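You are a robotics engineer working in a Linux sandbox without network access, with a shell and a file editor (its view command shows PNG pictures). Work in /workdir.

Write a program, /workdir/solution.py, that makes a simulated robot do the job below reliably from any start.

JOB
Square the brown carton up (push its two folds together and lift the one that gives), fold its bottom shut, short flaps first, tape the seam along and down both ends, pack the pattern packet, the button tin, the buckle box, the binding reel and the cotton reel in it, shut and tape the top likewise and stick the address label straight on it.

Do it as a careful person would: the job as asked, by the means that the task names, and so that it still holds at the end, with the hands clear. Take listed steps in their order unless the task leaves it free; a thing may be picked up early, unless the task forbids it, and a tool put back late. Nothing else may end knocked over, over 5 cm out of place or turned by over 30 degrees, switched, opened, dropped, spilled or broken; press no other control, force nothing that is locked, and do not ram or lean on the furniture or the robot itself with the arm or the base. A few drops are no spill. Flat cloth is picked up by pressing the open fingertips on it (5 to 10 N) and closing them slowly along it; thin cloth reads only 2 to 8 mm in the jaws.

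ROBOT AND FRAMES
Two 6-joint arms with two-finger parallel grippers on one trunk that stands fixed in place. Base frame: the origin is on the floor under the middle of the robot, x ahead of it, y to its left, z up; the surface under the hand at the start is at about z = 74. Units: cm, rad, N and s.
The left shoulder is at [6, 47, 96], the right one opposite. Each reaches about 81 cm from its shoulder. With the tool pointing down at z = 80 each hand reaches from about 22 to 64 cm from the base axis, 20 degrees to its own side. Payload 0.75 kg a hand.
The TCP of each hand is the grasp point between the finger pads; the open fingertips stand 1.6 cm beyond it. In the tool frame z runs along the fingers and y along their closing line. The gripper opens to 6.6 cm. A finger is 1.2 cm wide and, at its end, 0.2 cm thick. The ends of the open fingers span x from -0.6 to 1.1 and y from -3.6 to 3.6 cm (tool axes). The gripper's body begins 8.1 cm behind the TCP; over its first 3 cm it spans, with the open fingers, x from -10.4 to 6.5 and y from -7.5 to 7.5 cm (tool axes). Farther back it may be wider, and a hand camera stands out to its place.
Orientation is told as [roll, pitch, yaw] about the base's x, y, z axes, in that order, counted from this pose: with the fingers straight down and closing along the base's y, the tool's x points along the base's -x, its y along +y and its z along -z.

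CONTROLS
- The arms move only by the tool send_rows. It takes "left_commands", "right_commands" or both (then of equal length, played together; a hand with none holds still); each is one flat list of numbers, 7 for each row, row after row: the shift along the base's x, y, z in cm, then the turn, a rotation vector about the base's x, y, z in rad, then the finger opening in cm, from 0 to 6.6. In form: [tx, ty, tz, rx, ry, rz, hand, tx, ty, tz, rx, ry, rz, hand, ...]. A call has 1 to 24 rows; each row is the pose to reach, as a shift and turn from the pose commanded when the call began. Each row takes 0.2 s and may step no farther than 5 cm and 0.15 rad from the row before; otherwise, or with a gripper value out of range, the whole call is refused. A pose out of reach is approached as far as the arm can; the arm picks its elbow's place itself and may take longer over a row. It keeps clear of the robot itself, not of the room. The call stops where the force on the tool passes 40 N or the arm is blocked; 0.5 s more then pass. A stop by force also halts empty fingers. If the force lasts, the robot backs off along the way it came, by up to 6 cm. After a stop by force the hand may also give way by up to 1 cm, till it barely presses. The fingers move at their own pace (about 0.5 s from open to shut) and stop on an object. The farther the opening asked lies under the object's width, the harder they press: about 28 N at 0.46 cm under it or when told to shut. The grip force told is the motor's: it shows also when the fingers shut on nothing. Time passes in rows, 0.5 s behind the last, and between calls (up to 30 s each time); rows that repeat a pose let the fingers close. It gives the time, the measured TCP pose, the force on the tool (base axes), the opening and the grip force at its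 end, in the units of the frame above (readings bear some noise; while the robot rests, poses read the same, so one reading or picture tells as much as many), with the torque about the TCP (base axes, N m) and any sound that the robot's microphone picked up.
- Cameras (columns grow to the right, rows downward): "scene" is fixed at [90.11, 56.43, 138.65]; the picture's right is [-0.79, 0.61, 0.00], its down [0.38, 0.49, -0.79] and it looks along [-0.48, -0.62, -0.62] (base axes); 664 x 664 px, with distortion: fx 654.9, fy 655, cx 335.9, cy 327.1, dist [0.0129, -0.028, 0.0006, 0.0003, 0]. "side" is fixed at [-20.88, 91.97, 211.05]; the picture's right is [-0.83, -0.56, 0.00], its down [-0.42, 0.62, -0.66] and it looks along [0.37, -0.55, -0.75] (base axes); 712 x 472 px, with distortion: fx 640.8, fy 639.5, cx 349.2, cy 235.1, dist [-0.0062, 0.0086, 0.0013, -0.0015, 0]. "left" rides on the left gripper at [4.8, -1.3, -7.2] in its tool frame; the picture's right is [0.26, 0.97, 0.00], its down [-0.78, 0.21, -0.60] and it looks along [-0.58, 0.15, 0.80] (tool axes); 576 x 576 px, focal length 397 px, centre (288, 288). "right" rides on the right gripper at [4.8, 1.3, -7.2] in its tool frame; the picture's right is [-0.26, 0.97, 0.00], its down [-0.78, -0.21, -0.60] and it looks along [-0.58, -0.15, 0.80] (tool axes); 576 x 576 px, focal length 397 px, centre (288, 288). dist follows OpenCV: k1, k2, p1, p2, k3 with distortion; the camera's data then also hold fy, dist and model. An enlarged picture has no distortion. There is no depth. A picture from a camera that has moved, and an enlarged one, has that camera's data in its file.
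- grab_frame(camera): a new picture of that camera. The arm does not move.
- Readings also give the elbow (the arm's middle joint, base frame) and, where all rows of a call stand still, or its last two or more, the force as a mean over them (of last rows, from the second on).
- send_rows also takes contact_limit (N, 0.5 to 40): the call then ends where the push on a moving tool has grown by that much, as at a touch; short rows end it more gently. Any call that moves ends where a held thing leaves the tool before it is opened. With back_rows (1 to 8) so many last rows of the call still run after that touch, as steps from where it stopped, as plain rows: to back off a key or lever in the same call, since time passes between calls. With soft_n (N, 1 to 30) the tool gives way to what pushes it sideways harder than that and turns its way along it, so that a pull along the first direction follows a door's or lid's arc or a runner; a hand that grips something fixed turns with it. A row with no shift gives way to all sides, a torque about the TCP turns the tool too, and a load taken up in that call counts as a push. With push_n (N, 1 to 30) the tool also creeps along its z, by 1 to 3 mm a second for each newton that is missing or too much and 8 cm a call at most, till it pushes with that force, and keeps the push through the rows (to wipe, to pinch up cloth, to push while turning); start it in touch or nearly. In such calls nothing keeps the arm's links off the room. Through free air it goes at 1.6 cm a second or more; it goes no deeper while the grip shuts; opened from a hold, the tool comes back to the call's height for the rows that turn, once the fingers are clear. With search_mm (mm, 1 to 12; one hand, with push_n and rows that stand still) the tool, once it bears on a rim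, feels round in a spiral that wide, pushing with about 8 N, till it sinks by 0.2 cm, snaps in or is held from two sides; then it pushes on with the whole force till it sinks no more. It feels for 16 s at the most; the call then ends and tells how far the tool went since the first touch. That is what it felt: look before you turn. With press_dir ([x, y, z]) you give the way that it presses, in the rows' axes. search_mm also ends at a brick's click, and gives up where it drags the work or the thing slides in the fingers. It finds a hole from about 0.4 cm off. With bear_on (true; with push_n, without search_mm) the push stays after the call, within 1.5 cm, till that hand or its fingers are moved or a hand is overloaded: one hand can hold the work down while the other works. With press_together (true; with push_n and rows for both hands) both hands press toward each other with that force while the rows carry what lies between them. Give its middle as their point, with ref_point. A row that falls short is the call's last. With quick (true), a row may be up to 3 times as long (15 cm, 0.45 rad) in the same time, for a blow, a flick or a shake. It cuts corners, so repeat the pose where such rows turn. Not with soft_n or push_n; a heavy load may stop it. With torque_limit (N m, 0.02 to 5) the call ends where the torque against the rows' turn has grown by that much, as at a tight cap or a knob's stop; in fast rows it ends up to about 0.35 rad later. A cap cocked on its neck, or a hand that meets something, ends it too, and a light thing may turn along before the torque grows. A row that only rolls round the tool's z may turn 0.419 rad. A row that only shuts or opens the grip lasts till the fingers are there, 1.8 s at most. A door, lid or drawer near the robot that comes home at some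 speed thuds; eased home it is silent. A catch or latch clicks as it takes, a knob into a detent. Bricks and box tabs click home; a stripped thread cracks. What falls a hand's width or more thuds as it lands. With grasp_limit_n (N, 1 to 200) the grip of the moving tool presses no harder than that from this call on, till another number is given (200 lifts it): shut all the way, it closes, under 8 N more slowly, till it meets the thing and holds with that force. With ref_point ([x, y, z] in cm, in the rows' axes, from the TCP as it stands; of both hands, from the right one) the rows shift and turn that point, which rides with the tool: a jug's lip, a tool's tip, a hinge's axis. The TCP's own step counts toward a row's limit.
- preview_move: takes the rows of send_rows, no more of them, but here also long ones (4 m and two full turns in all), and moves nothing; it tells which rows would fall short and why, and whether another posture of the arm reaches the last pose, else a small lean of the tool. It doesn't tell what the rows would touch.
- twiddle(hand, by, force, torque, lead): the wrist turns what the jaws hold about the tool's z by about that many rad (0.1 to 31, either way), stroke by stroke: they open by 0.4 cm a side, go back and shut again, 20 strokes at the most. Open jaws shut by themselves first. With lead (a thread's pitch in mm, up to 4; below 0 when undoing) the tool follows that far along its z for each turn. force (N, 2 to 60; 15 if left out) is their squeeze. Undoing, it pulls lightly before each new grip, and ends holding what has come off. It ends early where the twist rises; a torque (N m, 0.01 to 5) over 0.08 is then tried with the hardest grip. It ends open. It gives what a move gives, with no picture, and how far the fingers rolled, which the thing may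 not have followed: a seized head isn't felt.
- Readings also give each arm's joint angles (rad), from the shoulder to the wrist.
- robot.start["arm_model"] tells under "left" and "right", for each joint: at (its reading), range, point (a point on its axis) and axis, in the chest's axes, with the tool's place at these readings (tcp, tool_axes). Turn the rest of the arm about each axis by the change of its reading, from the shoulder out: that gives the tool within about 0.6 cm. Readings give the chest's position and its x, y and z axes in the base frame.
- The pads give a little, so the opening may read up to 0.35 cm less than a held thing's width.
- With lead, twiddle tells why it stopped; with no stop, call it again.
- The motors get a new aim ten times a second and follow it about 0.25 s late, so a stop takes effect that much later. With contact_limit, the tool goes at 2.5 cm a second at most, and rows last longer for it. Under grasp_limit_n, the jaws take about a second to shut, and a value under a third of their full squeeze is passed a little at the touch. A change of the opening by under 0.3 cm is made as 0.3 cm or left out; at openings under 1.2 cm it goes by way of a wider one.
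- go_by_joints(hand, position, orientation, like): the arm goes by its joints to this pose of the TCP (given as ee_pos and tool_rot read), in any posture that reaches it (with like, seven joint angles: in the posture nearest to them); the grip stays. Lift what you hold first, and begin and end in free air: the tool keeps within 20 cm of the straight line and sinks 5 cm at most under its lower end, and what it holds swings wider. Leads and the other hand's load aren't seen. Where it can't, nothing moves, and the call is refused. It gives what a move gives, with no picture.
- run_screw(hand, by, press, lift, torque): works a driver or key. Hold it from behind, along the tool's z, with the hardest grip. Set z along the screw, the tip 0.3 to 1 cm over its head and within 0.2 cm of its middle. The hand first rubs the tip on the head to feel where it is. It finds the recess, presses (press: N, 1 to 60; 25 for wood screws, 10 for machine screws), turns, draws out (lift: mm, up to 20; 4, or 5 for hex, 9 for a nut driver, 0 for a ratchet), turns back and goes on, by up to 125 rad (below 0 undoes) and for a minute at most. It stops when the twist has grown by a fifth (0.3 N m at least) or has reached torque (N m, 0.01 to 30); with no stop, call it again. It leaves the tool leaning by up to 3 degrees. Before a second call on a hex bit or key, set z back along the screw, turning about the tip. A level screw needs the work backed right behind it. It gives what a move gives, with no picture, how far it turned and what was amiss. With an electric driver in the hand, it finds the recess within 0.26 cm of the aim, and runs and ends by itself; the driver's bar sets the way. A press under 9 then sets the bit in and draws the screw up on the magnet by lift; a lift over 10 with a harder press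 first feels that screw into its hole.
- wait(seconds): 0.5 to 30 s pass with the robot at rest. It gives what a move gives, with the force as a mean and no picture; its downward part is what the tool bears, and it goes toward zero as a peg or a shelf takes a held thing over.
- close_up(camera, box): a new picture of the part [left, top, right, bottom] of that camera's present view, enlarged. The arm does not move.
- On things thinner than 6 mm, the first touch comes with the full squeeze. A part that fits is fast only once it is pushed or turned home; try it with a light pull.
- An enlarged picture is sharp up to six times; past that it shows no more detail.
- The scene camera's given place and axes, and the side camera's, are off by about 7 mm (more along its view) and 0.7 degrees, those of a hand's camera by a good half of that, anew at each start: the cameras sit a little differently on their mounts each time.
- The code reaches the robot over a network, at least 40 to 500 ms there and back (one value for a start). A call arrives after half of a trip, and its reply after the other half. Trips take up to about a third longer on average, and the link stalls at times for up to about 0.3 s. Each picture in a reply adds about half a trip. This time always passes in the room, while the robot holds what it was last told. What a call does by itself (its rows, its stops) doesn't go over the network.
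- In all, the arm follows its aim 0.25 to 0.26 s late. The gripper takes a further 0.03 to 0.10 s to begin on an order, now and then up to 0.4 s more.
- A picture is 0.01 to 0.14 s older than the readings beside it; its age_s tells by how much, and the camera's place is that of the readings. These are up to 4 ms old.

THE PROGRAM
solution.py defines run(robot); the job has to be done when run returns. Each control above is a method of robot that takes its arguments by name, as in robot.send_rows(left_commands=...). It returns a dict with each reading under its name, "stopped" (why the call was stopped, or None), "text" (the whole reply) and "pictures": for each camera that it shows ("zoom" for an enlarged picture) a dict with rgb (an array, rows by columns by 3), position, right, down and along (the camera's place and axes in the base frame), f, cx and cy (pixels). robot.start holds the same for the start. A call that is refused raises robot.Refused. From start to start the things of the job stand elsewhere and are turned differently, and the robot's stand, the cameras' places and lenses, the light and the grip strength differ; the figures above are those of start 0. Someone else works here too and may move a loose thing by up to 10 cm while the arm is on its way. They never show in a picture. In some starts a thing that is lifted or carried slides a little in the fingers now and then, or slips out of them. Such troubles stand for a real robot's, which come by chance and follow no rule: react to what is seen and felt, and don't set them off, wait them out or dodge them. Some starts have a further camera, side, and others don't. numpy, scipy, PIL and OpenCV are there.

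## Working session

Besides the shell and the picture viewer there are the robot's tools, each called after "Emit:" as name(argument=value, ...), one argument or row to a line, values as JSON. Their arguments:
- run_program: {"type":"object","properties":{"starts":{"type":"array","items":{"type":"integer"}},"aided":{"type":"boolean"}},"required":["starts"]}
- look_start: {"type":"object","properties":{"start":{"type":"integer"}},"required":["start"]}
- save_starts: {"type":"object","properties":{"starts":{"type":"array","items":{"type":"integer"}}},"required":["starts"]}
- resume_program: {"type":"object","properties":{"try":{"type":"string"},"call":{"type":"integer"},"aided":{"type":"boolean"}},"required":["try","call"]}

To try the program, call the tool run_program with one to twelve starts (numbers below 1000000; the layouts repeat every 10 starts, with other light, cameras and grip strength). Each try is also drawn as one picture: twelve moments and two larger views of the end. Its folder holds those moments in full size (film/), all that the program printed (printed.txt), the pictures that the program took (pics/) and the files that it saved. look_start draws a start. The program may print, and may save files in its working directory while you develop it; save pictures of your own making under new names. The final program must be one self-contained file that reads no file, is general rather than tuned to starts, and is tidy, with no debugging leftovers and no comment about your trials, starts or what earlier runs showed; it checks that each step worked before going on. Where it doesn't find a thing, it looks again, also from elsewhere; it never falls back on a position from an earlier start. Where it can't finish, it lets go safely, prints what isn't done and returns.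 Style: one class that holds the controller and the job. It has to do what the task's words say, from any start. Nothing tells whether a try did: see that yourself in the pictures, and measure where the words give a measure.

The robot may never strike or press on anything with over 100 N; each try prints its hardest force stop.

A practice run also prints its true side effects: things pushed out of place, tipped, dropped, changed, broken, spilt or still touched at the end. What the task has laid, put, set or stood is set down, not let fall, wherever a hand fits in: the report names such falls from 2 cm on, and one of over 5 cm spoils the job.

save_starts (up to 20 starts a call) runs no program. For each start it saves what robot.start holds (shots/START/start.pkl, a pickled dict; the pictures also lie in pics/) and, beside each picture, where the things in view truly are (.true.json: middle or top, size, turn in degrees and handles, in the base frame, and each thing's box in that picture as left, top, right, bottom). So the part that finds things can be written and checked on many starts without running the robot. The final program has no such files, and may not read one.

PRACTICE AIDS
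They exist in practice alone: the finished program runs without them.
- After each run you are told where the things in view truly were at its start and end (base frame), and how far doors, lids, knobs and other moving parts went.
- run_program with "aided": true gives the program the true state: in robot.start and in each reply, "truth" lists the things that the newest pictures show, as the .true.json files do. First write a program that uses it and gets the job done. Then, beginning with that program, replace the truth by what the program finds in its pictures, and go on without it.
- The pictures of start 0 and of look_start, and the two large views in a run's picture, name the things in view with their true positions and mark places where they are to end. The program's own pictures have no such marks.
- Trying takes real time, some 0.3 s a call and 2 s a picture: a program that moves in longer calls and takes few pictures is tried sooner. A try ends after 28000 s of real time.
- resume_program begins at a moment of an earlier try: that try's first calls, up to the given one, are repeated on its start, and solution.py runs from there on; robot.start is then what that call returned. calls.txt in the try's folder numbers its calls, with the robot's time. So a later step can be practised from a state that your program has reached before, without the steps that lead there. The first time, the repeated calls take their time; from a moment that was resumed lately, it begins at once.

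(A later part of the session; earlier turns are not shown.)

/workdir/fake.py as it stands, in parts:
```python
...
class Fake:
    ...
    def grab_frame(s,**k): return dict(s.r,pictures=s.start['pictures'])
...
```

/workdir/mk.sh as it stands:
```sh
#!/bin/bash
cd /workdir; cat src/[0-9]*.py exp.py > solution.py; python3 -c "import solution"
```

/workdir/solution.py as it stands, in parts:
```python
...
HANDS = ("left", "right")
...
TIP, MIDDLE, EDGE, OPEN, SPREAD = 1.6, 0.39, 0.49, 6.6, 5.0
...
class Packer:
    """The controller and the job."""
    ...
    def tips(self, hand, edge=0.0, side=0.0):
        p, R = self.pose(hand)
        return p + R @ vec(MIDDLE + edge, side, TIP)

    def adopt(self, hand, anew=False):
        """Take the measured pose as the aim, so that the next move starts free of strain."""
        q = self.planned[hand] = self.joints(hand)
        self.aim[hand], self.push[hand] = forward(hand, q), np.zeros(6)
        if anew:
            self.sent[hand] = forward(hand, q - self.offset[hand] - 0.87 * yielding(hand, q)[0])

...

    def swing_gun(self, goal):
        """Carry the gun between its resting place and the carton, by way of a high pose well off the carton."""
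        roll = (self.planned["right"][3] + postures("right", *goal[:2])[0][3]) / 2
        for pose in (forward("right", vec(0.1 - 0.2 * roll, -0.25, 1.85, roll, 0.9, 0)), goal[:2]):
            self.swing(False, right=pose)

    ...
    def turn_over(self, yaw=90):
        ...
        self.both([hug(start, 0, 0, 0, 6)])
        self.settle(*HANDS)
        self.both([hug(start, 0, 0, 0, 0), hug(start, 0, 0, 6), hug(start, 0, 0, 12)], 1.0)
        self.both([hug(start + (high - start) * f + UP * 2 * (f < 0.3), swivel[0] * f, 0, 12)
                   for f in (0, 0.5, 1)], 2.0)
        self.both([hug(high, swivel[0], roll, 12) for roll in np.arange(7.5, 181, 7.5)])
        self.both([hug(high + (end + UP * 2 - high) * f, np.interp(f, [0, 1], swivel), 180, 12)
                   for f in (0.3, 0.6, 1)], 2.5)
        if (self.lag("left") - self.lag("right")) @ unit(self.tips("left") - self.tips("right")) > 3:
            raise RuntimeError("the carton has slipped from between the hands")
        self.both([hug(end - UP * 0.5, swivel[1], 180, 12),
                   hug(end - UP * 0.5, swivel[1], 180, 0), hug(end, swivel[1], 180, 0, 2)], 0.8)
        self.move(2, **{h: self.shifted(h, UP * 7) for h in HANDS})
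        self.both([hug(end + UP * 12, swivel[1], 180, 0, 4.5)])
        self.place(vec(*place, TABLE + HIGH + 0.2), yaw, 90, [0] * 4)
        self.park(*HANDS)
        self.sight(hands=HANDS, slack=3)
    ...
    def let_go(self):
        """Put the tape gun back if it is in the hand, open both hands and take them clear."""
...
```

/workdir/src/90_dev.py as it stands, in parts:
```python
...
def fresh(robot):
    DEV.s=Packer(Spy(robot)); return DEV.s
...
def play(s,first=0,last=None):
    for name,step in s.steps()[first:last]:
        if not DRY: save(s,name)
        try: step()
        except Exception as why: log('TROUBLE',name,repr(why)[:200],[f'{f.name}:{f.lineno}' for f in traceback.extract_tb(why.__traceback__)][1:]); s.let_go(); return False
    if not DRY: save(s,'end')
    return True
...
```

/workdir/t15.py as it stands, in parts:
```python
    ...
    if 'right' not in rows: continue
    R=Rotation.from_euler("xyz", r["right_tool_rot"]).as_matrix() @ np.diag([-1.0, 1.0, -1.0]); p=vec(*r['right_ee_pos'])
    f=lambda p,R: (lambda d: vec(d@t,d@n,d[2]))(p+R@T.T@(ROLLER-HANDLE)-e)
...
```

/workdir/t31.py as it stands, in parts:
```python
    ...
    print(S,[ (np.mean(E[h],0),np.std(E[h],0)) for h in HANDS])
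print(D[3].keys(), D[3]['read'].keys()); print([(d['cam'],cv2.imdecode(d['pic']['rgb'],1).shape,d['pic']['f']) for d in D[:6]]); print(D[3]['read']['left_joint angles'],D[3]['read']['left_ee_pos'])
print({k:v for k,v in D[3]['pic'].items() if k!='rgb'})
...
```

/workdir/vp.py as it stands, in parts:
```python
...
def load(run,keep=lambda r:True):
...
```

```bash
cd /workdir && for f in $(grep -l -i 'held thing left' runs/0[67]*/log.txt); do echo "## $f"; grep -B1 -A3 'held thing left' $f | cut -c1-190 | sed 's/  */ /g'; done | head -90
```

```text
## runs/067_start136/log.txt
#299 button tin gap 5.24 le[ 0. -0. -0.1]F[1 1 4] th=87 B[f90 l90] T[f-16] C[39.2 -1.1 79.2] y87
 !! #300 put_in:1512 stopped in row 4 (left hand): the held thing left the tool; the commanded pose is now the 
#304 fit [ 39. -0.7 87.4 87.6 -15.7 -0.7 -17.5 1.5] v2 0.03 L43 err[-0.2 0.3 0. 0.6 0.2] th=87 B[b90] T[f-16 b-17] C[39.2 -1.1 79.2] y87
#308 put gap 0.0 le[-0.1 -0.1 0.1]F[ 1 -2 4] th=87 B[f90 b90 l90 r90] T[f-16 b-17] C[39.2 -1. 79.2] y87
#313 search button tin [49.5 40. 0. ] 1.00
--
 MOVED #336 button tin [57.5 38.9 83.7] [56.2 36.8 76.1] near17
 !! #336 put_in:1516 stopped in row 4 (left hand): the held thing left the tool; the commanded pose is now the 
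#337 put gap 3.25 le[0. 0. 0.]F[13 -2 0] th=87 B[f90 l90] T[f-16] C[39.2 -1.1 79.2] y87
 MOVED #342 button tin [56. 36.5 76.1] [53.5 33.7 76.1] near7
 MOVED #342 buckle box [50.3 30.4 76. ] [49.3 29.2 76. ] near13
## runs/070_start174/log.txt
#316 buckle box gap 3.9 21.3 le[0.2 0.1 0. ]F[ 1 -1 3] th=88 B[f90 l90] C[39. -0.2 79.2] y88
 !! #317 put_in:1521 stopped in row 4 (left hand): the held thing left the tool; the commanded pose is now the 
#318 put gap 0.0 le[0. 0. 0.]F[-2 0 1] th=88 B[l90] T[f-17] C[39. -0.2 79.2] y88
#324 fit [ 38.8 -0.6 87.5 87.7 -17.9 2.5 -19.7 1.6] v2 0.02 L82 
#326 search buckle box [51. 43. 80.] 0.79
## runs/071_start183/log.txt
#272 pattern packet gap 5.68 26.9 le[-0. 0.1 0.2]F[-3 1 4] th=87 B[l90] T[f-16] C[39.4 -0.2 79.2] y88
 !! #273 put_in:1562 stopped in row 5 (left hand): the held thing left the tool; the commanded pose is now the 
#274 put gap 0.0 le[0. 0. 0.]F[ 2 -1 1] th=87 B[l90] T[f-16] C[39.4 -0.2 79.2] y88
#280 fit [ 39.5 -0.6 86.8 87.1 -15.1 0.9 -16.5 1.9] v2 0.00 L86 
#282 search pattern packet [67.5 29. 50. ] 0.92
--
#316 button tin gap 5.24 27.1 le[ 0. 0.2 -0.1]F[-2 1 3] th=87 B[l90] T[f-16] C[39.2 -0.2 79.2] y87
 !! #317 put_in:1562 stopped in row 5 (left hand): the held thing left the tool; the commanded pose is now the 
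#318 put gap 0.0 le[0. 0. 0.]F[-8 1 0] th=87 B[l90] T[f-16] C[39.2 -0.2 79.2] y87
#324 fit [ 39.2 -0.5 86.4 87.2 -15.5 1.1 -16.6 1.6] v2 0.03 L86 
#326 search button tin [64.5 38.5 0. ] 1.00
## runs/075_start204/log.txt
#314 button tin gap 5.18 33.4 le[ 0.1 -0. -0.1]F[2 0 4] th=87 B[f90 l90] T[f-17] C[39.4 -0.4 79.2] y88
 !! #315 put_in:1586 stopped in row 4 (left hand): the held thing left the tool; the commanded pose is now the 
#316 put gap 0.0 le[0. 0. 0.]F[-3 0 0] th=87 B[f90 l90] T[f-17] C[39.4 -0.4 79.2] y88
#322 fit [ 39.2 -0.5 87.4 88. -16.9 1. -17.9 -0.4] v2 0.03 L77 
#324 search button tin [47. 35. 0.] 1.00
--
#466 gun gap 2.18 q [ 0.4 0.4 2.6 -2.9 0.6 -0.1]
 !! #467 take_gun:1299 stopped in row 7 (right hand): the held thing left the tool; the commanded pose is now the
#474 search tape gun [ 45.5 -34.5 10. ] 0.70
#479 fit [ 45.6 -34.6 11.7 78.1] v3 0.05 L77 gun err[-0.7 -0. 0.3] tilt 0/0 yaw 10.0
#484 fit [ 45.7 -34.7 10.6 78. ] v3 0.11 L57 gun err[-0.6 -0. 0.2] tilt 0/0 yaw 10.0
## runs/075_start206/log.txt
 MOVED #355 binding reel [41.4 39.2 82.6] [49.3 17.4 75.1] near22
 !! #355 put_in:1586 stopped in row 9 (left hand): the held thing left the tool; the commanded pose is now the heard:thud
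#356 put gap 0.0 le[0. 0. 0.]F[ 8 -4 2] th=87 B[f90 l90] T[f-16 b-17] C[39.8 -1.3 79.2] y88
#362 fit [ 39.6 -0.6 87.6 88.1 -15.3 3.6 -16.7 -0.7] v2 0.02 L46 
#364 search binding reel [48.5 18. 0. ] 0.97
## runs/075_start210/log.txt
 MOVED #285 pattern packet [46.1 21.1 75.9] [47.2 21. 75.9] near9
 !! #285 put_in:1586 stopped in row 4 (left hand): the held thing left the tool; the commanded pose is now the 
#286 put gap 0.0 le[0. 0. 0.]F[-1 0 1] th=87 B[f90 b90 l90] T[f-17] C[36.1 -4.9 79.2] y88
#292 fit [ 35.9 -5.3 87.3 87.8 -17.2 0.7 -15.7 1.9] v2 0.01 L79 
#294 search pattern packet [ 46.5 20.5 170. ] 0.83
--
#320 pattern packet gap 5.46 27.5 le[ 0. -0.1 -0.1]F[-1 0 4] th=87 B[f90 b90 l90] T[f-17] C[36.1 -4.9 79.2] y88
 !! #321 put_in:1586 stopped in row 4 (left hand): the held thing left the tool; the commanded pose is now the 
#322 put gap 0.0 le[0. 0. 0.]F[-1 0 0] th=87 B[f90 b90 l90] T[f-17] C[36.1 -4.9 79.2] y88
#328 fit [ 35.9 -5.2 87.3 87.7 -17.2 0.7 -15.9 1.8] v2 0.01 L78 
#330 search pattern packet [ 47. 20. 170.] 0.94
## runs/075_start220/log.txt
#442 gun gap 2.17 q [ 0.2 0.4 2.6 -3. 0.6 -0. ]
 !! #443 take_gun:1299 stopped in row 6 (right hand): the held thing left the tool; the commanded pose is now the
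#450 search tape gun [ 46.5 -41.5 0. ] 0.50
#455 fit [ 46.8 -41.8 2.3 77.7] v3 0.01 L96 gun err[-0. -0.1 -0.1] tilt 0/0 yaw 0.0
#459 fit [ 46.8 -41.8 2.2 77.7] v3 0.02 L80 gun err[-0. -0.1 -0.1] tilt 0/0 yaw 0.0
```

```bash
cd /workdir && cat > exp.py <<'EOF'
def run(robot):
    global SHOTS
    SHOTS=False
    s=fresh(robot)
    rng=np.random.default_rng(int(abs(robot.start['left_ee_pos'][0]*1000+robot.start['right_ee_pos'][1]*77)))
    DEV.drop={}
    _send=Packer.send; _one=Packer.pack_one; _top=Packer.shut_top
    def send(self,rows,**o):
        import sys
        h=next(iter(rows[0])); f=sys._getframe(2)
        if h in DEV.drop and h in self.load and f.f_code.co_name=='swing' and f.f_back.f_code.co_name in('put_in','swing_gun') and len(rows)>5:
            if DEV.drop[h]>1: DEV.drop[h]-=1; return _send(self,rows,**o)
            k=max(1,int(DEV.drop.pop(h)*(len(rows)-2)))
            _send(self,rows[:k]+[{h:(*r[h][:2],OPEN)} for r in rows[k:k+2]]+[{h:(*rows[k+1][h][:2],g)} for g in (OPEN,0,0)])
            log(f'#{DEV.n} DROP {h} row {k}/{len(rows)} tips',self.tips(h))
            self.lost.add(h)
            for x in HANDS: self.adopt(x,anew=True)
            return False
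        return _send(self,rows,**o)
    def truth(self,name):
        if DRY: return
        for c in self.fixed:
            self.robot.grab_frame(camera=c)
            t=next((t for n,t in DEV.truth.items() if name in n),None)
            if t: return log('  TRUTH',name,t.get('centre'),'tilt',t.get('tilt'),'yaw',t.get('yaw'))
    def one(self,name):
        drop=rng.random()<0.6; f=rng.uniform(0.1,0.95)
        if drop: DEV.drop['left']=f
        try: _one(self,name)
        except Exception as why:
            log('TROUBLE',name,repr(why)[:200],[f'{f.name}:{f.lineno}' for f in traceback.extract_tb(why.__traceback__)][1:]); self.load.pop('left',None); self.let_go()
        DEV.drop.clear()
        if drop: truth(self,name)
    def top(self):
        _top(self)
        if rng.random()<0.6: DEV.drop['right']=rng.uniform(0.05,3.9)
    Packer.send=send; Packer.pack_one=one; Packer.shut_top=top
    play(s,0,8)
    Packer.send=_send; Packer.pack_one=_one; Packer.shut_top=_top
EOF
./mk.sh && sed -i 's/self.tips("right")) > 3:/self.tips("right")) > 30:/' solution.py && timeout 500 python3 dry.py q 0 3 2>&1 | tail -20; grep -c DROP log.txt; grep 'DROP\|TROUBLE' log.txt | head -20; ./mk.sh
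```

```text
start 0
  call 60 fold_long:1280  HANDS 1.4 apart
  call 139 spread:1646  HANDS 1.4 apart
  call 203 put_in:1718  l: w59.8 room0.37 q4 1.17 jump0.16 q=[1.06, 0.86, 0.53, -0.05, 1.81, -0.53]
  call 245 put_in:1731  l: w59.7 room0.44 q4 1.62 jump0.10 q=[0.67, 0.72, 0.54, 0.29, 1.76, -1.28]
  tilts 
  calls 347 time 706
start 3
  call 144 spread:1646  HANDS 1.5 apart
  call 149 approach:1686  l: w59.9 room0.28 q4 1.28 jump0.18 q=[0.19, 0.94, 0.68, 0.13, 1.28, -2.11]
  call 150 put_in:1706  l: w59.9 room0.23 q4 1.24 jump0.08 q=[0.26, 0.99, 0.66, 0.11, 1.24, -2.04]
  call 197 put_in:1731  l: w59.7 room0.47 q4 1.65 jump0.06 q=[0.64, 0.67, 0.54, 0.11, 1.73, -0.55]
  tilts ['pattern packet 6->15 at [68. 30.] room28']
  calls 312 time 656
6
#151 DROP left row 7/13 tips [39.7  0.6 95.5]
#191 DROP left row 5/12 tips [41.6  9.9 94.6]
#217 DROP left row 6/13 tips [47.4  7.7 94.5]
#243 DROP left row 6/14 tips [46.4  8.  97.6]
#294 DROP right row 6/12 tips [ 56.8 -28.1 105.9]
#542 DROP left row 11/18 tips [51.1 11.2 99.5]
```

```bash
cd /workdir && cp exp.py old/exp077.py
```

```text
(no output)
```

Emit:
run_program(
  starts=[230,231,232,233,234,235,236,237,238,239,240,241],
  aided=true,
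)

```text
start 230: the program ran to its end; ended at 1207 s after 696 calls; force stops 1, the hardest at 40 N; side effects: none; picture: runs/077_start230/film.png
truly, at the start (base frame, cm): brown carton middle [40.7, -2.8, 74.2], turned -97.0 degrees; pattern packet middle [46.2, 17.1, 75.9], turned -180.0 degrees; brown carton inside top [36.2, -2.3, 81.8], turned -97.0 degrees; button tin middle [51.3, 26.0, 76.1], turned 176.0 degrees; buckle box middle [42.3, 26.6, 76.0], turned 168.0 degrees; binding reel middle [51.9, 34.6, 76.0], turned 176.0 degrees; cotton reel middle [42.9, 35.2, 77.4], turned 176.0 degrees; address label middle [48.9, -53.2, 82.4], turned -94.0 degrees; goods board middle [46.9, 27.9, 74.4], turned 176.0 degrees; brown carton front bottom flap middle [31.8, -1.8, 74.2], turned to 0.0 degrees (shut 90.0, open 0.0); brown carton left bottom flap middle [32.6, 1.6, 74.8], turned to 0.0 degrees (shut 90.0, open 0.0); brown carton back bottom flap middle [30.1, -16.7, 75.1], turned to 0.0 degrees (shut 90.0, open 0.0); brown carton left wall middle [41.1, 0.6, 74.8], turned to 2.0 degrees (shut 90.0, open 0.0); brown carton back wall middle [39.0, -17.7, 75.1], turned to 178.0 degrees (shut 90.0, open 0.0); brown carton left top flap middle [49.5, -0.3, 74.8], turned to 0.0 degrees (shut 90.0, open 0.0); brown carton front top flap middle [49.5, -3.9, 74.2], turned to 0.0 degrees (shut 90.0, open 0.0)
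truly, at the end (base frame, cm): brown carton middle [43.7, 1.7, 79.2], turned -27.0 degrees; pattern packet middle [38.6, -4.4, 75.7], turned -26.0 degrees; brown carton inside top [40.2, -5.1, 74.8], turned -27.0 degrees; button tin middle [41.9, -6.2, 77.9], turned -166.0 degrees; buckle box middle [35.9, -3.4, 77.8], turned 153.0 degrees; binding reel middle [41.4, -6.1, 80.2], turned -166.0 degrees; cotton reel middle [46.6, -8.2, 76.5], turned 149.0 degrees; address label middle [48.9, -53.2, 82.4], turned -94.0 degrees; label feeder middle [51.5, -53.4, 78.6], turned -94.0 degrees; packing tool board middle [47.0, -46.2, 74.4], turned -94.0 degrees; goods board middle [46.9, 27.9, 74.4], turned 176.0 degrees; red tape gun middle [57.3, -29.4, 77.0], turned 167.0 degrees
truly, parts that move: brown carton front bottom flap turns from 90 (shut) to 0 (open) degrees: 0 at the start, -2.1 to 90.3 on the way, 90 at the end; brown carton left bottom flap turns from 90 (shut) to 0 (open) degrees: 0 at the start, -0.7 to 125.4 on the way, 89.7 at the end; brown carton back bottom flap turns from 90 (shut) to 0 (open) degrees: 0 at the start, -5.9 to 90.3 on the way, 90 at the end; brown carton left wall turns from 90 (shut) to 0 (open) degrees: 2 at the start, 2 to 135 on the way, 88.9 at the end; brown carton back wall turns from 90 (shut) to 0 (open) degrees: 178 at the start, 45 to 178 on the way, 91.1 at the end; brown carton left top flap turns from 90 (shut) to 0 (open) degrees: 0 at the start, -0.1 to 127.5 on the way, 91.3 at the end; brown carton front top flap turns from 90 (shut) to 0 (open) degrees: 0 at the start, -39.6 to 90.6 on the way, 90.5 at the end; brown carton back top flap turns from 90 (shut) to 0 (open) degrees: 0 at the start, -40.9 to 90.6 on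 the way, 90.4 at the end

start 231: the program ran to its end; ended at 980 s after 624 calls; force stops 1, the hardest at 40 N; side effects: button tin was dropped, not set down; picture: runs/077_start231/film.png
truly, at the start (base frame, cm): brown carton middle [44.7, -0.1, 74.2], turned -100.0 degrees; pattern packet middle [43.7, 30.0, 75.9], turned 135.0 degrees; brown carton inside top [40.3, 0.7, 81.8], turned -100.0 degrees; button tin middle [53.6, 32.7, 76.1], turned 131.0 degrees; buckle box middle [47.7, 39.5, 76.0], turned 123.0 degrees; binding reel middle [60.1, 38.3, 76.0], turned 131.0 degrees; cotton reel middle [54.2, 45.1, 77.4], turned 131.0 degrees; address label middle [51.3, -50.7, 82.4], turned -91.0 degrees; brown carton back bottom flap middle [33.3, -13.3, 75.1], turned to 0.0 degrees (shut 90.0, open 0.0); brown carton front bottom flap middle [35.9, 1.4, 74.2], turned to 0.0 degrees (shut 90.0, open 0.0); brown carton back wall middle [42.1, -14.9, 75.1], turned to 178.0 degrees (shut 90.0, open 0.0); brown carton left bottom flap middle [36.9, 4.8, 74.8], turned to 0.0 degrees (shut 90.0, open 0.0); brown carton left wall middle [45.3, 3.4, 74.8], turned to 2.0 degrees (shut 90.0, open 0.0); brown carton back top flap middle [50.8, -16.4, 75.1], turned to 0.0 degrees (shut 90.0, open 0.0); brown carton front top flap middle [53.4, -1.6, 74.2], turned to 0.0 degrees (shut 90.0, open 0.0); brown carton left top flap middle [53.6, 1.9, 74.8], turned to 0.0 degrees (shut 90.0, open 0.0)
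truly, at the end (base frame, cm): brown carton middle [43.8, 0.9, 79.2], turned -26.0 degrees; pattern packet middle [38.6, -5.3, 75.7], turned 153.0 degrees; brown carton inside top [40.5, -6.0, 74.8], turned -26.0 degrees; button tin middle [32.6, -3.6, 77.9], turned 107.0 degrees; buckle box middle [37.5, -4.9, 79.0], turned -26.0 degrees; binding reel middle [42.2, -7.2, 78.8], turned 105.0 degrees; cotton reel middle [45.9, -9.5, 76.5], turned -28.0 degrees; address label middle [51.3, -50.7, 82.4], turned -91.0 degrees; label feeder middle [53.9, -50.8, 78.6], turned -91.0 degrees; packing tool board middle [48.9, -43.9, 74.4], turned -91.0 degrees; red tape gun middle [44.3, -28.7, 79.1], turned 105.0 degrees; goods board middle [51.9, 37.1, 74.4], turned 131.0 degrees
truly, parts that move: brown carton back bottom flap turns from 90 (shut) to 0 (open) degrees: 0 at the start, -6.4 to 90.3 on the way, 90 at the end; brown carton front bottom flap turns from 90 (shut) to 0 (open) degrees: 0 at the start, -1.7 to 90.3 on the way, 90 at the end; brown carton back wall turns from 90 (shut) to 0 (open) degrees: 178 at the start, 45 to 178 on the way, 91.1 at the end; brown carton left bottom flap turns from 90 (shut) to 0 (open) degrees: 0 at the start, 0 to 127.1 on the way, 89.7 at the end; brown carton left wall turns from 90 (shut) to 0 (open) degrees: 2 at the start, 2 to 135 on the way, 88.9 at the end; brown carton back top flap turns from 90 (shut) to 0 (open) degrees: 0 at the start, -40.9 to 90.4 on the way, 89.9 at the end; brown carton front top flap turns from 90 (shut) to 0 (open) degrees: 0 at the start, -39.7 to 90.3 on the way, 90.3 at the end; brown carton left top flap turns from 90 (shut) to 0 (open) degrees: 0 at the start, -0.3 to 113.4 on the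 way, 90 at the end

start 232: the program ran to its end; ended at 984 s after 535 calls; force stops 0; side effects: none; picture: runs/077_start232/film.png
truly, at the start (base frame, cm): brown carton middle [33.8, 10.3, 74.2], turned -79.0 degrees; pattern packet middle [55.6, 39.4, 75.9], turned -146.0 degrees; brown carton inside top [29.4, 9.4, 81.8], turned -79.0 degrees; button tin middle [54.8, 49.6, 76.1], turned -150.0 degrees; buckle box middle [47.1, 45.0, 76.0], turned -158.0 degrees; binding reel middle [50.5, 57.0, 76.0], turned -150.0 degrees; cotton reel middle [42.7, 52.4, 77.4], turned -150.0 degrees; address label middle [42.4, -40.0, 82.4], turned -95.0 degrees; brown carton back wall middle [36.7, -4.4, 75.1], turned to 178.0 degrees (shut 90.0, open 0.0); brown carton back bottom flap middle [28.0, -6.2, 75.1], turned to 0.0 degrees (shut 90.0, open 0.0); brown carton back top flap middle [45.4, -2.7, 75.1], turned to 0.0 degrees (shut 90.0, open 0.0); brown carton left wall middle [33.1, 13.7, 74.8], turned to 2.0 degrees (shut 90.0, open 0.0); brown carton front bottom flap middle [25.1, 8.5, 74.2], turned to 0.0 degrees (shut 90.0, open 0.0); brown carton front top flap middle [42.5, 12.0, 74.2], turned to 0.0 degrees (shut 90.0, open 0.0); brown carton left bottom flap middle [24.8, 12.1, 74.8], turned to 0.0 degrees (shut 90.0, open 0.0); brown carton left top flap middle [41.5, 15.3, 74.8], turned to 0.0 degrees (shut 90.0, open 0.0)
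truly, at the end (base frame, cm): brown carton middle [43.4, 1.6, 79.2], turned -21.0 degrees; pattern packet middle [38.5, -4.9, 75.7], turned -20.0 degrees; button tin middle [42.0, -6.6, 77.9], turned -140.0 degrees; buckle box middle [35.9, -4.3, 77.8], turned 159.0 degrees; binding reel middle [41.5, -6.5, 80.2], turned -156.0 degrees; cotton reel middle [46.2, -7.9, 76.5], turned 159.0 degrees; address label middle [42.4, -40.0, 82.4], turned -95.0 degrees; label feeder middle [45.0, -40.2, 78.6], turned -95.0 degrees; goods board middle [50.2, 48.7, 74.4], turned -150.0 degrees; packing tool board middle [40.5, -33.0, 74.4], turned -95.0 degrees; red tape gun middle [41.3, -26.8, 77.8], turned 4.0 degrees
truly, parts that move: brown carton back wall turns from 90 (shut) to 0 (open) degrees: 178 at the start, 45 to 178 on the way, 90.5 at the end; brown carton back bottom flap turns from 90 (shut) to 0 (open) degrees: 0 at the start, -6.2 to 90.3 on the way, 90 at the end; brown carton back top flap turns from 90 (shut) to 0 (open) degrees: 0 at the start, -44.1 to 90.4 on the way, 90.2 at the end; brown carton left wall turns from 90 (shut) to 0 (open) degrees: 2 at the start, 2 to 135 on the way, 89.5 at the end; brown carton front bottom flap turns from 90 (shut) to 0 (open) degrees: 0 at the start, -1.1 to 90.4 on the way, 90 at the end; brown carton front top flap turns from 90 (shut) to 0 (open) degrees: 0 at the start, -40.8 to 90.3 on the way, 90.3 at the end; brown carton left bottom flap turns from 90 (shut) to 0 (open) degrees: 0 at the start, 0 to 127.4 on the way, 89.7 at the end; brown carton left top flap turns from 90 (shut) to 0 (open) degrees: 0 at the start, 0 to 126.9 on the way, 90 at the end

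start 233: the program ran to its end; ended at 340 s after 195 calls; force stops 3, the hardest at 55 N; side effects: none; picture: runs/077_start233/film.png
truly, at the start (base frame, cm): brown carton middle [43.0, 3.5, 74.2], turned -90.0 degrees; pattern packet middle [67.8, 29.9, 75.9], turned -129.0 degrees; brown carton inside top [38.5, 3.5, 81.8], turned -90.0 degrees; button tin middle [64.1, 39.5, 76.1], turned -133.0 degrees; buckle box middle [58.0, 32.9, 76.0], turned -141.0 degrees; binding reel middle [57.9, 45.4, 76.0], turned -133.0 degrees; cotton reel middle [51.7, 38.8, 77.4], turned -133.0 degrees; address label middle [47.5, -45.8, 82.4], turned -90.0 degrees; brown carton front bottom flap middle [34.1, 3.5, 74.2], turned to 0.0 degrees (shut 90.0, open 0.0); brown carton left bottom flap middle [34.5, 7.0, 74.8], turned to 0.0 degrees (shut 90.0, open 0.0); brown carton back bottom flap middle [34.1, -11.5, 75.1], turned to 0.0 degrees (shut 90.0, open 0.0); brown carton left wall middle [43.0, 7.0, 74.8], turned to 2.0 degrees (shut 90.0, open 0.0); brown carton back wall middle [43.0, -11.5, 75.1], turned to 178.0 degrees (shut 90.0, open 0.0); brown carton front top flap middle [51.9, 3.5, 74.2], turned to 0.0 degrees (shut 90.0, open 0.0); brown carton left top flap middle [51.5, 7.0, 74.8], turned to 0.0 degrees (shut 90.0, open 0.0); brown carton back top flap middle [51.9, -11.5, 75.1], turned to 0.0 degrees (shut 90.0, open 0.0)
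truly, at the end (base frame, cm): brown carton middle [34.9, -12.1, 86.6], turned -30.0 degrees; pattern packet middle [67.8, 29.9, 75.9], turned -129.0 degrees; brown carton inside top [38.8, -5.5, 91.1], turned -30.0 degrees; button tin middle [64.1, 39.5, 76.1], turned -133.0 degrees; buckle box middle [58.0, 32.9, 76.0], turned -141.0 degrees; binding reel middle [57.9, 45.4, 76.0], turned -133.0 degrees; cotton reel middle [51.7, 38.8, 77.4], turned -133.0 degrees; address label middle [47.9, -45.7, 82.4], turned -90.0 degrees; label feeder middle [50.5, -45.7, 78.6], turned -90.0 degrees; red tape gun middle [43.7, -35.0, 77.8], turned 34.0 degrees; packing tool board middle [45.4, -38.9, 74.4], turned -90.0 degrees; brown carton front bottom flap middle [36.5, -9.5, 94.0], turned to 53.0 degrees (shut 90.0, open 0.0)
truly, parts that move: brown carton front bottom flap turns from 90 (shut) to 0 (open) degrees: 0 at the start, -2 to 90.3 on the way, 53 at the end; brown carton left bottom flap turns from 90 (shut) to 0 (open) degrees: 0 at the start, 0 to 127.3 on the way, 88.8 at the end; brown carton back bottom flap turns from 90 (shut) to 0 (open) degrees: 0 at the start, -6.1 to 90.3 on the way, 53 at the end; brown carton left wall turns from 90 (shut) to 0 (open) degrees: 2 at the start, 2 to 135 on the way, 87.4 at the end; brown carton back wall turns from 90 (shut) to 0 (open) degrees: 178 at the start, 45 to 178 on the way, 92.6 at the end; brown carton front top flap turns from 90 (shut) to 0 (open) degrees: 0 at the start, -1.7 to 4.6 on the way, 0.9 at the end; brown carton left top flap turns from 90 (shut) to 0 (open) degrees: 0 at the start, 0 to 0 on the way, 0 at the end; brown carton back top flap turns from 90 (shut) to 0 (open) degrees: 0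 at the start, 0 to 0.8 on the way, 0.3 at the end

start 234: the program ran to its end; ended at 753 s after 506 calls; force stops 0; side effects: kit carton back top is still touched; kit carton front top is still touched; picture: runs/077_start234/film.png
truly, at the start (base frame, cm): brown carton middle [42.8, 3.5, 74.2], turned -68.0 degrees; pattern packet middle [40.3, 42.8, 75.9], turned 75.0 degrees; brown carton inside top [38.7, 1.8, 81.8], turned -68.0 degrees; button tin middle [47.6, 35.6, 76.1], turned 71.0 degrees; buckle box middle [50.5, 44.1, 76.0], turned 63.0 degrees; binding reel middle [55.7, 32.8, 76.0], turned 71.0 degrees; cotton reel middle [58.6, 41.3, 77.4], turned 71.0 degrees; address label middle [48.9, -46.9, 82.4], turned -93.0 degrees; brown carton front bottom flap middle [34.6, 0.2, 74.2], turned to 0.0 degrees (shut 90.0, open 0.0); brown carton left bottom flap middle [33.6, 3.6, 74.8], turned to 0.0 degrees (shut 90.0, open 0.0); brown carton back bottom flap middle [40.1, -13.7, 75.1], turned to 0.0 degrees (shut 90.0, open 0.0); brown carton left wall middle [41.5, 6.7, 74.8], turned to 2.0 degrees (shut 90.0, open 0.0); brown carton back wall middle [48.4, -10.5, 75.1], turned to 178.0 degrees (shut 90.0, open 0.0); goods board middle [50.5, 39.3, 74.4], turned 71.0 degrees; brown carton front top flap middle [51.1, 6.7, 74.2], turned to 0.0 degrees (shut 90.0, open 0.0); brown carton left top flap middle [49.4, 9.9, 74.8], turned to 0.0 degrees (shut 90.0, open 0.0)
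truly, at the end (base frame, cm): brown carton middle [43.1, 1.2, 79.2], turned -30.0 degrees; pattern packet middle [39.8, -6.4, 75.7], turned 143.0 degrees; brown carton inside top [39.3, -5.4, 74.8], turned -30.0 degrees; button tin middle [40.4, -6.5, 77.9], turned 86.0 degrees; buckle box middle [34.9, -3.2, 77.8], turned -29.0 degrees; binding reel middle [39.5, -5.8, 80.2], turned -59.0 degrees; cotton reel middle [46.6, -9.8, 79.0], turned 33.0 degrees; address label middle [48.9, -46.9, 82.4], turned -93.0 degrees; brown carton left top flap middle [33.0, -1.7, 84.0], turned to 88.5 degrees (shut 90.0, open 0.0); brown carton front top flap middle [41.4, -1.7, 86.0], turned to 63.6 degrees (shut 90.0, open 0.0); brown carton back top flap middle [37.4, -9.2, 85.9], turned to 65.3 degrees (shut 90.0, open 0.0); brown carton left wall middle [29.7, 0.1, 79.2], turned to 88.8 degrees (shut 90.0, open 0.0); brown carton left bottom flap middle [33.0, -1.7, 74.5], turned to 89.7 degrees (shut 90.0, open 0.0); brown carton back wall middle [35.7, -12.2, 79.2], turned to 91.2 degrees (shut 90.0, open 0.0); brown carton right top flap middle [45.7, -9.2, 84.0], turned to 88.6 degrees (shut 90.0, open 0.0); brown carton front bottom flap middle [41.2, -2.1, 74.2], turned to 90.0 degrees (shut 90.0, open 0.0)
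truly, parts that move: brown carton front bottom flap turns from 90 (shut) to 0 (open) degrees: 0 at the start, -2 to 90.3 on the way, 90 at the end; brown carton left bottom flap turns from 90 (shut) to 0 (open) degrees: 0 at the start, 0 to 127.3 on the way, 89.7 at the end; brown carton back bottom flap turns from 90 (shut) to 0 (open) degrees: 0 at the start, -6.9 to 90.3 on the way, 90 at the end; brown carton left wall turns from 90 (shut) to 0 (open) degrees: 2 at the start, 2 to 135 on the way, 88.8 at the end; brown carton back wall turns from 90 (shut) to 0 (open) degrees: 178 at the start, 45 to 178 on the way, 91.2 at the end; brown carton front top flap turns from 90 (shut) to 0 (open) degrees: 0 at the start, -39.2 to 90.3 on the way, 63.6 at the end; brown carton left top flap turns from 90 (shut) to 0 (open) degrees: 0 at the start, 0 to 128.5 on the way, 88.5 at the end; brown carton back top flap turns from 90 (shut) to 0 (open) degrees: 0 at the start, -41.3 to 90.4 on the way, 65.3 at the end

start 235: the program ran to its end; ended at 983 s after 591 calls; force stops 0; side effects: none; picture: runs/077_start235/film.png
truly, at the start (base frame, cm): brown carton middle [37.2, 15.5, 74.2], turned -90.0 degrees; pattern packet middle [43.7, 44.4, 75.9], turned 98.0 degrees; brown carton inside top [32.7, 15.5, 81.8], turned -90.0 degrees; button tin middle [53.2, 40.4, 76.1], turned 94.0 degrees; buckle box middle [52.6, 49.4, 76.0], turned 86.0 degrees; binding reel middle [61.7, 41.0, 76.0], turned 94.0 degrees; cotton reel middle [61.2, 50.0, 77.4], turned 94.0 degrees; address label middle [51.3, -39.7, 82.4], turned -91.0 degrees; brown carton back bottom flap middle [28.2, 0.5, 75.1], turned to 0.0 degrees (shut 90.0, open 0.0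); brown carton back wall middle [37.1, 0.5, 75.1], turned to 178.0 degrees (shut 90.0, open 0.0); brown carton front bottom flap middle [28.3, 15.5, 74.2], turned to 0.0 degrees (shut 90.0, open 0.0); brown carton left bottom flap middle [28.7, 19.0, 74.8], turned to 0.0 degrees (shut 90.0, open 0.0); brown carton back top flap middle [46.0, 0.4, 75.1], turned to 0.0 degrees (shut 90.0, open 0.0); brown carton left wall middle [37.2, 19.0, 74.8], turned to 2.0 degrees (shut 90.0, open 0.0); brown carton front top flap middle [46.1, 15.4, 74.2], turned to 0.0 degrees (shut 90.0, open 0.0); brown carton left top flap middle [45.7, 18.9, 74.8], turned to 0.0 degrees (shut 90.0, open 0.0)
truly, at the end (base frame, cm): brown carton middle [43.4, 1.2, 79.2], turned -28.0 degrees; pattern packet middle [37.7, -4.7, 75.7], turned 152.0 degrees; button tin middle [41.5, -6.7, 77.9], turned 111.0 degrees; buckle box middle [35.5, -3.7, 77.8], turned 152.0 degrees; binding reel middle [40.7, -6.2, 80.2], turned -34.0 degrees; cotton reel middle [46.1, -9.0, 77.2], turned 109.0 degrees; address label middle [51.3, -39.7, 82.4], turned -91.0 degrees; label feeder middle [53.9, -39.8, 78.6], turned -91.0 degrees; goods board middle [54.5, 45.0, 74.4], turned 94.0 degrees; packing tool board middle [48.8, -32.9, 74.4], turned -91.0 degrees; red tape gun middle [48.6, -26.7, 77.8], turned 10.0 degrees
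truly, parts that move: brown carton back bottom flap turns from 90 (shut) to 0 (open) degrees: 0 at the start, -5.9 to 90.3 on the way, 90 at the end; brown carton back wall turns from 90 (shut) to 0 (open) degrees: 178 at the start, 45 to 178 on the way, 91.1 at the end; brown carton front bottom flap turns from 90 (shut) to 0 (open) degrees: 0 at the start, -2 to 90.3 on the way, 90 at the end; brown carton left bottom flap turns from 90 (shut) to 0 (open) degrees: 0 at the start, 0 to 127.5 on the way, 89.7 at the end; brown carton back top flap turns from 90 (shut) to 0 (open) degrees: 0 at the start, -42.8 to 90.4 on the way, 90.2 at the end; brown carton left wall turns from 90 (shut) to 0 (open) degrees: 2 at the start, 2 to 135 on the way, 88.9 at the end; brown carton front top flap turns from 90 (shut) to 0 (open) degrees: 0 at the start, -42.7 to 90.3 on the way, 90.3 at the end; brown carton left top flap turns from 90 (shut) to 0 (open) degrees: 0 at the start, 0 to 126.9 on the way, 90 at the end

start 236: the program ran to its end; ended at 780 s after 493 calls; force stops 0; side effects: none; picture: runs/077_start236/film.png
truly, at the start (base frame, cm): brown carton middle [45.3, 10.4, 74.2], turned -87.0 degrees; pattern packet middle [59.3, 35.2, 75.9], turned -84.0 degrees; brown carton inside top [40.8, 10.2, 81.8], turned -87.0 degrees; button tin middle [50.0, 39.4, 76.1], turned -88.0 degrees; buckle box middle [50.3, 30.4, 76.0], turned -96.0 degrees; binding reel middle [41.4, 39.1, 76.0], turned -88.0 degrees; cotton reel middle [41.7, 30.1, 77.4], turned -88.0 degrees; address label middle [54.8, -41.4, 82.4], turned -86.0 degrees; brown carton back bottom flap middle [37.2, -5.1, 75.1], turned to 0.0 degrees (shut 90.0, open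 0.0); brown carton front bottom flap middle [36.4, 9.9, 74.2], turned to 0.0 degrees (shut 90.0, open 0.0); goods board middle [48.5, 34.8, 74.4], turned -88.0 degrees; brown carton left bottom flap middle [36.6, 13.4, 74.8], turned to 0.0 degrees (shut 90.0, open 0.0); brown carton back wall middle [46.1, -4.6, 75.1], turned to 178.0 degrees (shut 90.0, open 0.0); brown carton left wall middle [45.1, 13.9, 74.8], turned to 2.0 degrees (shut 90.0, open 0.0); brown carton back top flap middle [55.0, -4.1, 75.1], turned to 0.0 degrees (shut 90.0, open 0.0); brown carton front top flap middle [54.1, 10.9, 74.2], turned to 0.0 degrees (shut 90.0, open 0.0)
truly, at the end (base frame, cm): brown carton middle [43.5, 0.5, 79.2], turned -31.0 degrees; pattern packet middle [37.4, -4.8, 75.7], turned -31.0 degrees; brown carton inside top [39.5, -6.0, 74.8], turned -31.0 degrees; button tin middle [41.0, -7.1, 77.9], turned -81.0 degrees; buckle box middle [35.3, -3.7, 77.8], turned -31.0 degrees; binding reel middle [40.6, -6.6, 80.2], turned -76.0 degrees; cotton reel middle [45.7, -9.7, 77.2], turned 0.0 degrees; address label middle [54.8, -41.4, 82.4], turned -86.0 degrees; goods board middle [48.5, 34.8, 74.4], turned -88.0 degrees; label feeder middle [57.4, -41.2, 78.6], turned -86.0 degrees; packing tool board middle [51.9, -34.7, 74.4], turned -86.0 degrees; red tape gun middle [51.1, -28.4, 77.8], turned 15.0 degrees
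truly, parts that move: brown carton back bottom flap turns from 90 (shut) to 0 (open) degrees: 0 at the start, -6.2 to 90.3 on the way, 90 at the end; brown carton front bottom flap turns from 90 (shut) to 0 (open) degrees: 0 at the start, -2.7 to 90.3 on the way, 90 at the end; brown carton left bottom flap turns from 90 (shut) to 0 (open) degrees: 0 at the start, 0 to 127.8 on the way, 89.7 at the end; brown carton back wall turns from 90 (shut) to 0 (open) degrees: 178 at the start, 45 to 178 on the way, 91.2 at the end; brown carton left wall turns from 90 (shut) to 0 (open) degrees: 2 at the start, 2 to 135 on the way, 88.8 at the end; brown carton back top flap turns from 90 (shut) to 0 (open) degrees: 0 at the start, -40.5 to 90.4 on the way, 90.1 at the end; brown carton front top flap turns from 90 (shut) to 0 (open) degrees: 0 at the start, -37.5 to 90.3 on the way, 90.3 at the end; brown carton left top flap turns from 90 (shut) to 0 (open) degrees: 0 at the start, 0 to 128.6 on the way, 90 at the end

start 237: the program ran to its end; ended at 1613 s after 930 calls; force stops 1, the hardest at 40 N; side effects: binding reel was dropped, not set down; picture: runs/077_start237/film.png
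truly, at the start (base frame, cm): brown carton middle [39.0, 0.1, 74.2], turned -99.0 degrees; pattern packet middle [54.8, 49.2, 75.9], turned -7.0 degrees; brown carton inside top [34.6, 0.8, 81.8], turned -99.0 degrees; button tin middle [48.7, 41.0, 76.1], turned -11.0 degrees; buckle box middle [57.6, 39.4, 76.0], turned -19.0 degrees; binding reel middle [47.2, 32.6, 76.0], turned -11.0 degrees; cotton reel middle [56.0, 30.9, 77.4], turned -11.0 degrees; address label middle [46.8, -48.1, 82.4], turned -90.0 degrees; brown carton left wall middle [39.5, 3.6, 74.8], turned to 2.0 degrees (shut 90.0, open 0.0); brown carton left bottom flap middle [31.1, 4.9, 74.8], turned to 0.0 degrees (shut 90.0, open 0.0); brown carton front bottom flap middle [30.2, 1.5, 74.2], turned to 0.0 degrees (shut 90.0, open 0.0); brown carton back wall middle [36.7, -14.7, 75.1], turned to 178.0 degrees (shut 90.0, open 0.0); brown carton left top flap middle [47.9, 2.3, 74.8], turned to 0.0 degrees (shut 90.0, open 0.0); brown carton back bottom flap middle [27.9, -13.3, 75.1], turned to 0.0 degrees (shut 90.0, open 0.0); brown carton front top flap middle [47.7, -1.2, 74.2], turned to 0.0 degrees (shut 90.0, open 0.0); brown carton back top flap middle [45.5, -16.0, 75.1], turned to 0.0 degrees (shut 90.0, open 0.0)
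truly, at the end (base frame, cm): brown carton middle [38.2, 4.8, 79.6], turned -15.0 degrees; pattern packet middle [53.6, 21.3, 77.6], turned -54.0 degrees; brown carton inside top [36.3, -2.5, 74.9], turned -15.0 degrees; button tin middle [52.9, 32.2, 76.1], turned -26.0 degrees; buckle box middle [31.8, -1.8, 76.0], turned 159.0 degrees; binding reel middle [47.7, 11.8, 75.1], turned 45.0 degrees; cotton reel middle [61.0, 31.2, 77.4], turned 8.0 degrees; address label middle [46.8, -48.1, 82.4], turned -90.0 degrees; label feeder middle [49.4, -48.2, 78.6], turned -90.0 degrees; packing tool board middle [44.4, -41.3, 74.4], turned -90.0 degrees; red tape gun middle [44.3, -35.3, 77.8], turned 8.0 degrees; goods board middle [53.2, 38.8, 74.4], turned -10.0 degrees
truly, parts that move: brown carton left wall turns from 90 (shut) to 0 (open) degrees: 2 at the start, 2 to 135 on the way, 87.4 at the end; brown carton left bottom flap turns from 90 (shut) to 0 (open) degrees: 0 at the start, 0 to 127.6 on the way, 89.7 at the end; brown carton front bottom flap turns from 90 (shut) to 0 (open) degrees: 0 at the start, -1.9 to 90.3 on the way, 89.7 at the end; brown carton back wall turns from 90 (shut) to 0 (open) degrees: 178 at the start, 45 to 178 on the way, 92.6 at the end; brown carton left top flap turns from 90 (shut) to 0 (open) degrees: 0 at the start, -1.8 to 125.9 on the way, 86.7 at the end; brown carton back bottom flap turns from 90 (shut) to 0 (open) degrees: 0 at the start, -5.9 to 90.3 on the way, 88.8 at the end; brown carton front top flap turns from 90 (shut) to 0 (open) degrees: 0 at the start, -41.3 to 18.6 on the way, 1.8 at the end; brown carton back top flap turns from 90 (shut) to 0 (open) degrees: 0 at the start, -42 to 1.5 on the way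, -14.5 at the end

start 238: the program ran to its end; ended at 1105 s after 596 calls; force stops 2, the hardest at 46 N; side effects: pattern packet was dropped, not set down; pattern packet was let fall 17 cm into its place; picture: runs/077_start238/film.png
truly, at the start (base frame, cm): brown carton middle [38.6, 11.7, 74.2], turned -83.0 degrees; pattern packet middle [55.4, 38.2, 75.9], turned -105.0 degrees; brown carton inside top [34.1, 11.1, 81.8], turned -83.0 degrees; button tin middle [48.1, 45.5, 76.1], turned -109.0 degrees; buckle box middle [45.3, 36.9, 76.0], turned -117.0 degrees; binding reel middle [40.0, 48.2, 76.0], turned -109.0 degrees; cotton reel middle [37.1, 39.7, 77.4], turned -109.0 degrees; address label middle [47.0, -39.5, 82.4], turned -89.0 degrees; brown carton back bottom flap middle [31.6, -4.3, 75.1], turned to 0.0 degrees (shut 90.0, open 0.0); brown carton back wall middle [40.4, -3.2, 75.1], turned to 178.0 degrees (shut 90.0, open 0.0); brown carton front bottom flap middle [29.7, 10.6, 74.2], turned to 0.0 degrees (shut 90.0, open 0.0); brown carton back top flap middle [49.2, -2.1, 75.1], turned to 0.0 degrees (shut 90.0, open 0.0); brown carton left bottom flap middle [29.7, 14.1, 74.8], turned to 0.0 degrees (shut 90.0, open 0.0); brown carton left wall middle [38.1, 15.2, 74.8], turned to 2.0 degrees (shut 90.0, open 0.0); brown carton front top flap middle [47.4, 12.8, 74.2], turned to 0.0 degrees (shut 90.0, open 0.0); brown carton left top flap middle [46.6, 16.2, 74.8], turned to 0.0 degrees (shut 90.0, open 0.0)
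truly, at the end (base frame, cm): brown carton middle [43.4, 1.6, 79.2], turned -23.0 degrees; pattern packet middle [54.6, 23.8, 75.6], turned -98.0 degrees; button tin middle [41.9, -6.2, 75.7], turned -101.0 degrees; buckle box middle [35.7, -3.8, 75.8], turned -25.0 degrees; binding reel middle [41.0, -6.2, 78.0], turned -86.0 degrees; cotton reel middle [46.7, -8.3, 77.2], turned -16.0 degrees; address label middle [47.0, -39.5, 82.4], turned -89.0 degrees; label feeder middle [49.6, -39.4, 78.6], turned -89.0 degrees; goods board middle [45.2, 41.7, 74.4], turned -109.0 degrees; packing tool board middle [44.4, -32.7, 74.4], turned -89.0 degrees
truly, parts that move: brown carton back bottom flap turns from 90 (shut) to 0 (open) degrees: 0 at the start, -6.3 to 90.3 on the way, 90 at the end; brown carton back wall turns from 90 (shut) to 0 (open) degrees: 178 at the start, 45 to 178 on the way, 90.5 at the end; brown carton front bottom flap turns from 90 (shut) to 0 (open) degrees: 0 at the start, -1.1 to 90.4 on the way, 90 at the end; brown carton back top flap turns from 90 (shut) to 0 (open) degrees: 0 at the start, -44.9 to 90.4 on the way, 90.4 at the end; brown carton left bottom flap turns from 90 (shut) to 0 (open) degrees: 0 at the start, 0 to 127.3 on the way, 89.7 at the end; brown carton left wall turns from 90 (shut) to 0 (open) degrees: 2 at the start, 2 to 135 on the way, 89.5 at the end; brown carton front top flap turns from 90 (shut) to 0 (open) degrees: 0 at the start, -40.8 to 90.3 on the way, 90.3 at the end; brown carton left top flap turns from 90 (shut) to 0 (open) degrees: 0 at the start, -1.6 to 128.1 on the way, 90.5 at the end

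start 239: the program ran to its end; ended at 929 s after 565 calls; force stops 0; side effects: cotton reel was dropped, not set down; cotton reel was let fall 19 cm into its place; picture: runs/077_start239/film.png
truly, at the start (base frame, cm): brown carton middle [39.8, -5.5, 74.2], turned -107.0 degrees; pattern packet middle [45.8, 25.9, 75.9], turned 138.0 degrees; brown carton inside top [35.5, -4.3, 81.8], turned -107.0 degrees; button tin middle [55.6, 29.1, 76.1], turned 134.0 degrees; buckle box middle [49.3, 35.6, 76.0], turned 126.0 degrees; binding reel middle [61.7, 35.1, 76.0], turned 134.0 degrees; cotton reel middle [55.5, 41.5, 77.4], turned 134.0 degrees; address label middle [46.0, -55.3, 82.4], turned -91.0 degrees; brown carton front bottom flap middle [31.3, -3.0, 74.2], turned to 0.0 degrees (shut 90.0, open 0.0); brown carton back bottom flap middle [27.0, -17.3, 75.1], turned to 0.0 degrees (shut 90.0, open 0.0); brown carton left bottom flap middle [32.7, 0.3, 74.8], turned to 0.0 degrees (shut 90.0, open 0.0); brown carton back wall middle [35.5, -19.9, 75.1], turned to 178.0 degrees (shut 90.0, open 0.0); brown carton left wall middle [40.8, -2.2, 74.8], turned to 2.0 degrees (shut 90.0, open 0.0); brown carton left top flap middle [48.9, -4.6, 74.8], turned to 0.0 degrees (shut 90.0, open 0.0); brown carton front top flap middle [48.3, -8.1, 74.2], turned to 0.0 degrees (shut 90.0, open 0.0); brown carton back top flap middle [44.0, -22.5, 75.1], turned to 0.0 degrees (shut 90.0, open 0.0)
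truly, at the end (base frame, cm): brown carton middle [43.8, 0.5, 79.2], turned -31.0 degrees; pattern packet middle [38.0, -4.8, 75.7], turned 149.0 degrees; brown carton inside top [39.8, -6.1, 74.8], turned -31.0 degrees; button tin middle [41.1, -6.7, 77.9], turned 163.0 degrees; buckle box middle [35.7, -3.5, 77.8], turned 149.0 degrees; binding reel middle [40.9, -6.3, 80.2], turned -45.0 degrees; cotton reel middle [54.2, 1.9, 75.8], turned 15.0 degrees; address label middle [46.0, -55.3, 82.4], turned -91.0 degrees; label feeder middle [48.6, -55.3, 78.6], turned -91.0 degrees; red tape gun middle [43.3, -42.0, 77.8], turned 12.0 degrees; packing tool board middle [43.6, -48.4, 74.4], turned -91.0 degrees; goods board middle [53.6, 33.4, 74.4], turned 134.0 degrees
truly, parts that move: brown carton front bottom flap turns from 90 (shut) to 0 (open) degrees: 0 at the start, -1.8 to 90.4 on the way, 90 at the end; brown carton back bottom flap turns from 90 (shut) to 0 (open) degrees: 0 at the start, -6.3 to 90.3 on the way, 90 at the end; brown carton left bottom flap turns from 90 (shut) to 0 (open) degrees: 0 at the start, 0 to 127.3 on the way, 89.7 at the end; brown carton back wall turns from 90 (shut) to 0 (open) degrees: 178 at the start, 45 to 178 on the way, 91.2 at the end; brown carton left wall turns from 90 (shut) to 0 (open) degrees: 2 at the start, 2 to 135 on the way, 88.8 at the end; brown carton left top flap turns from 90 (shut) to 0 (open) degrees: 0 at the start, 0 to 128.7 on the way, 90 at the end; brown carton front top flap turns from 90 (shut) to 0 (open) degrees: 0 at the start, -39.3 to 90.3 on the way, 90.3 at the end; brown carton back top flap turns from 90 (shut) to 0 (open) degrees: 0 at the start, -40.4 to 90.4 on the way, 90.1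 at the end

start 240: the program ran to its end; ended at 1256 s after 723 calls; force stops 0; side effects: button tin was dropped, not set down; picture: runs/077_start240/film.png
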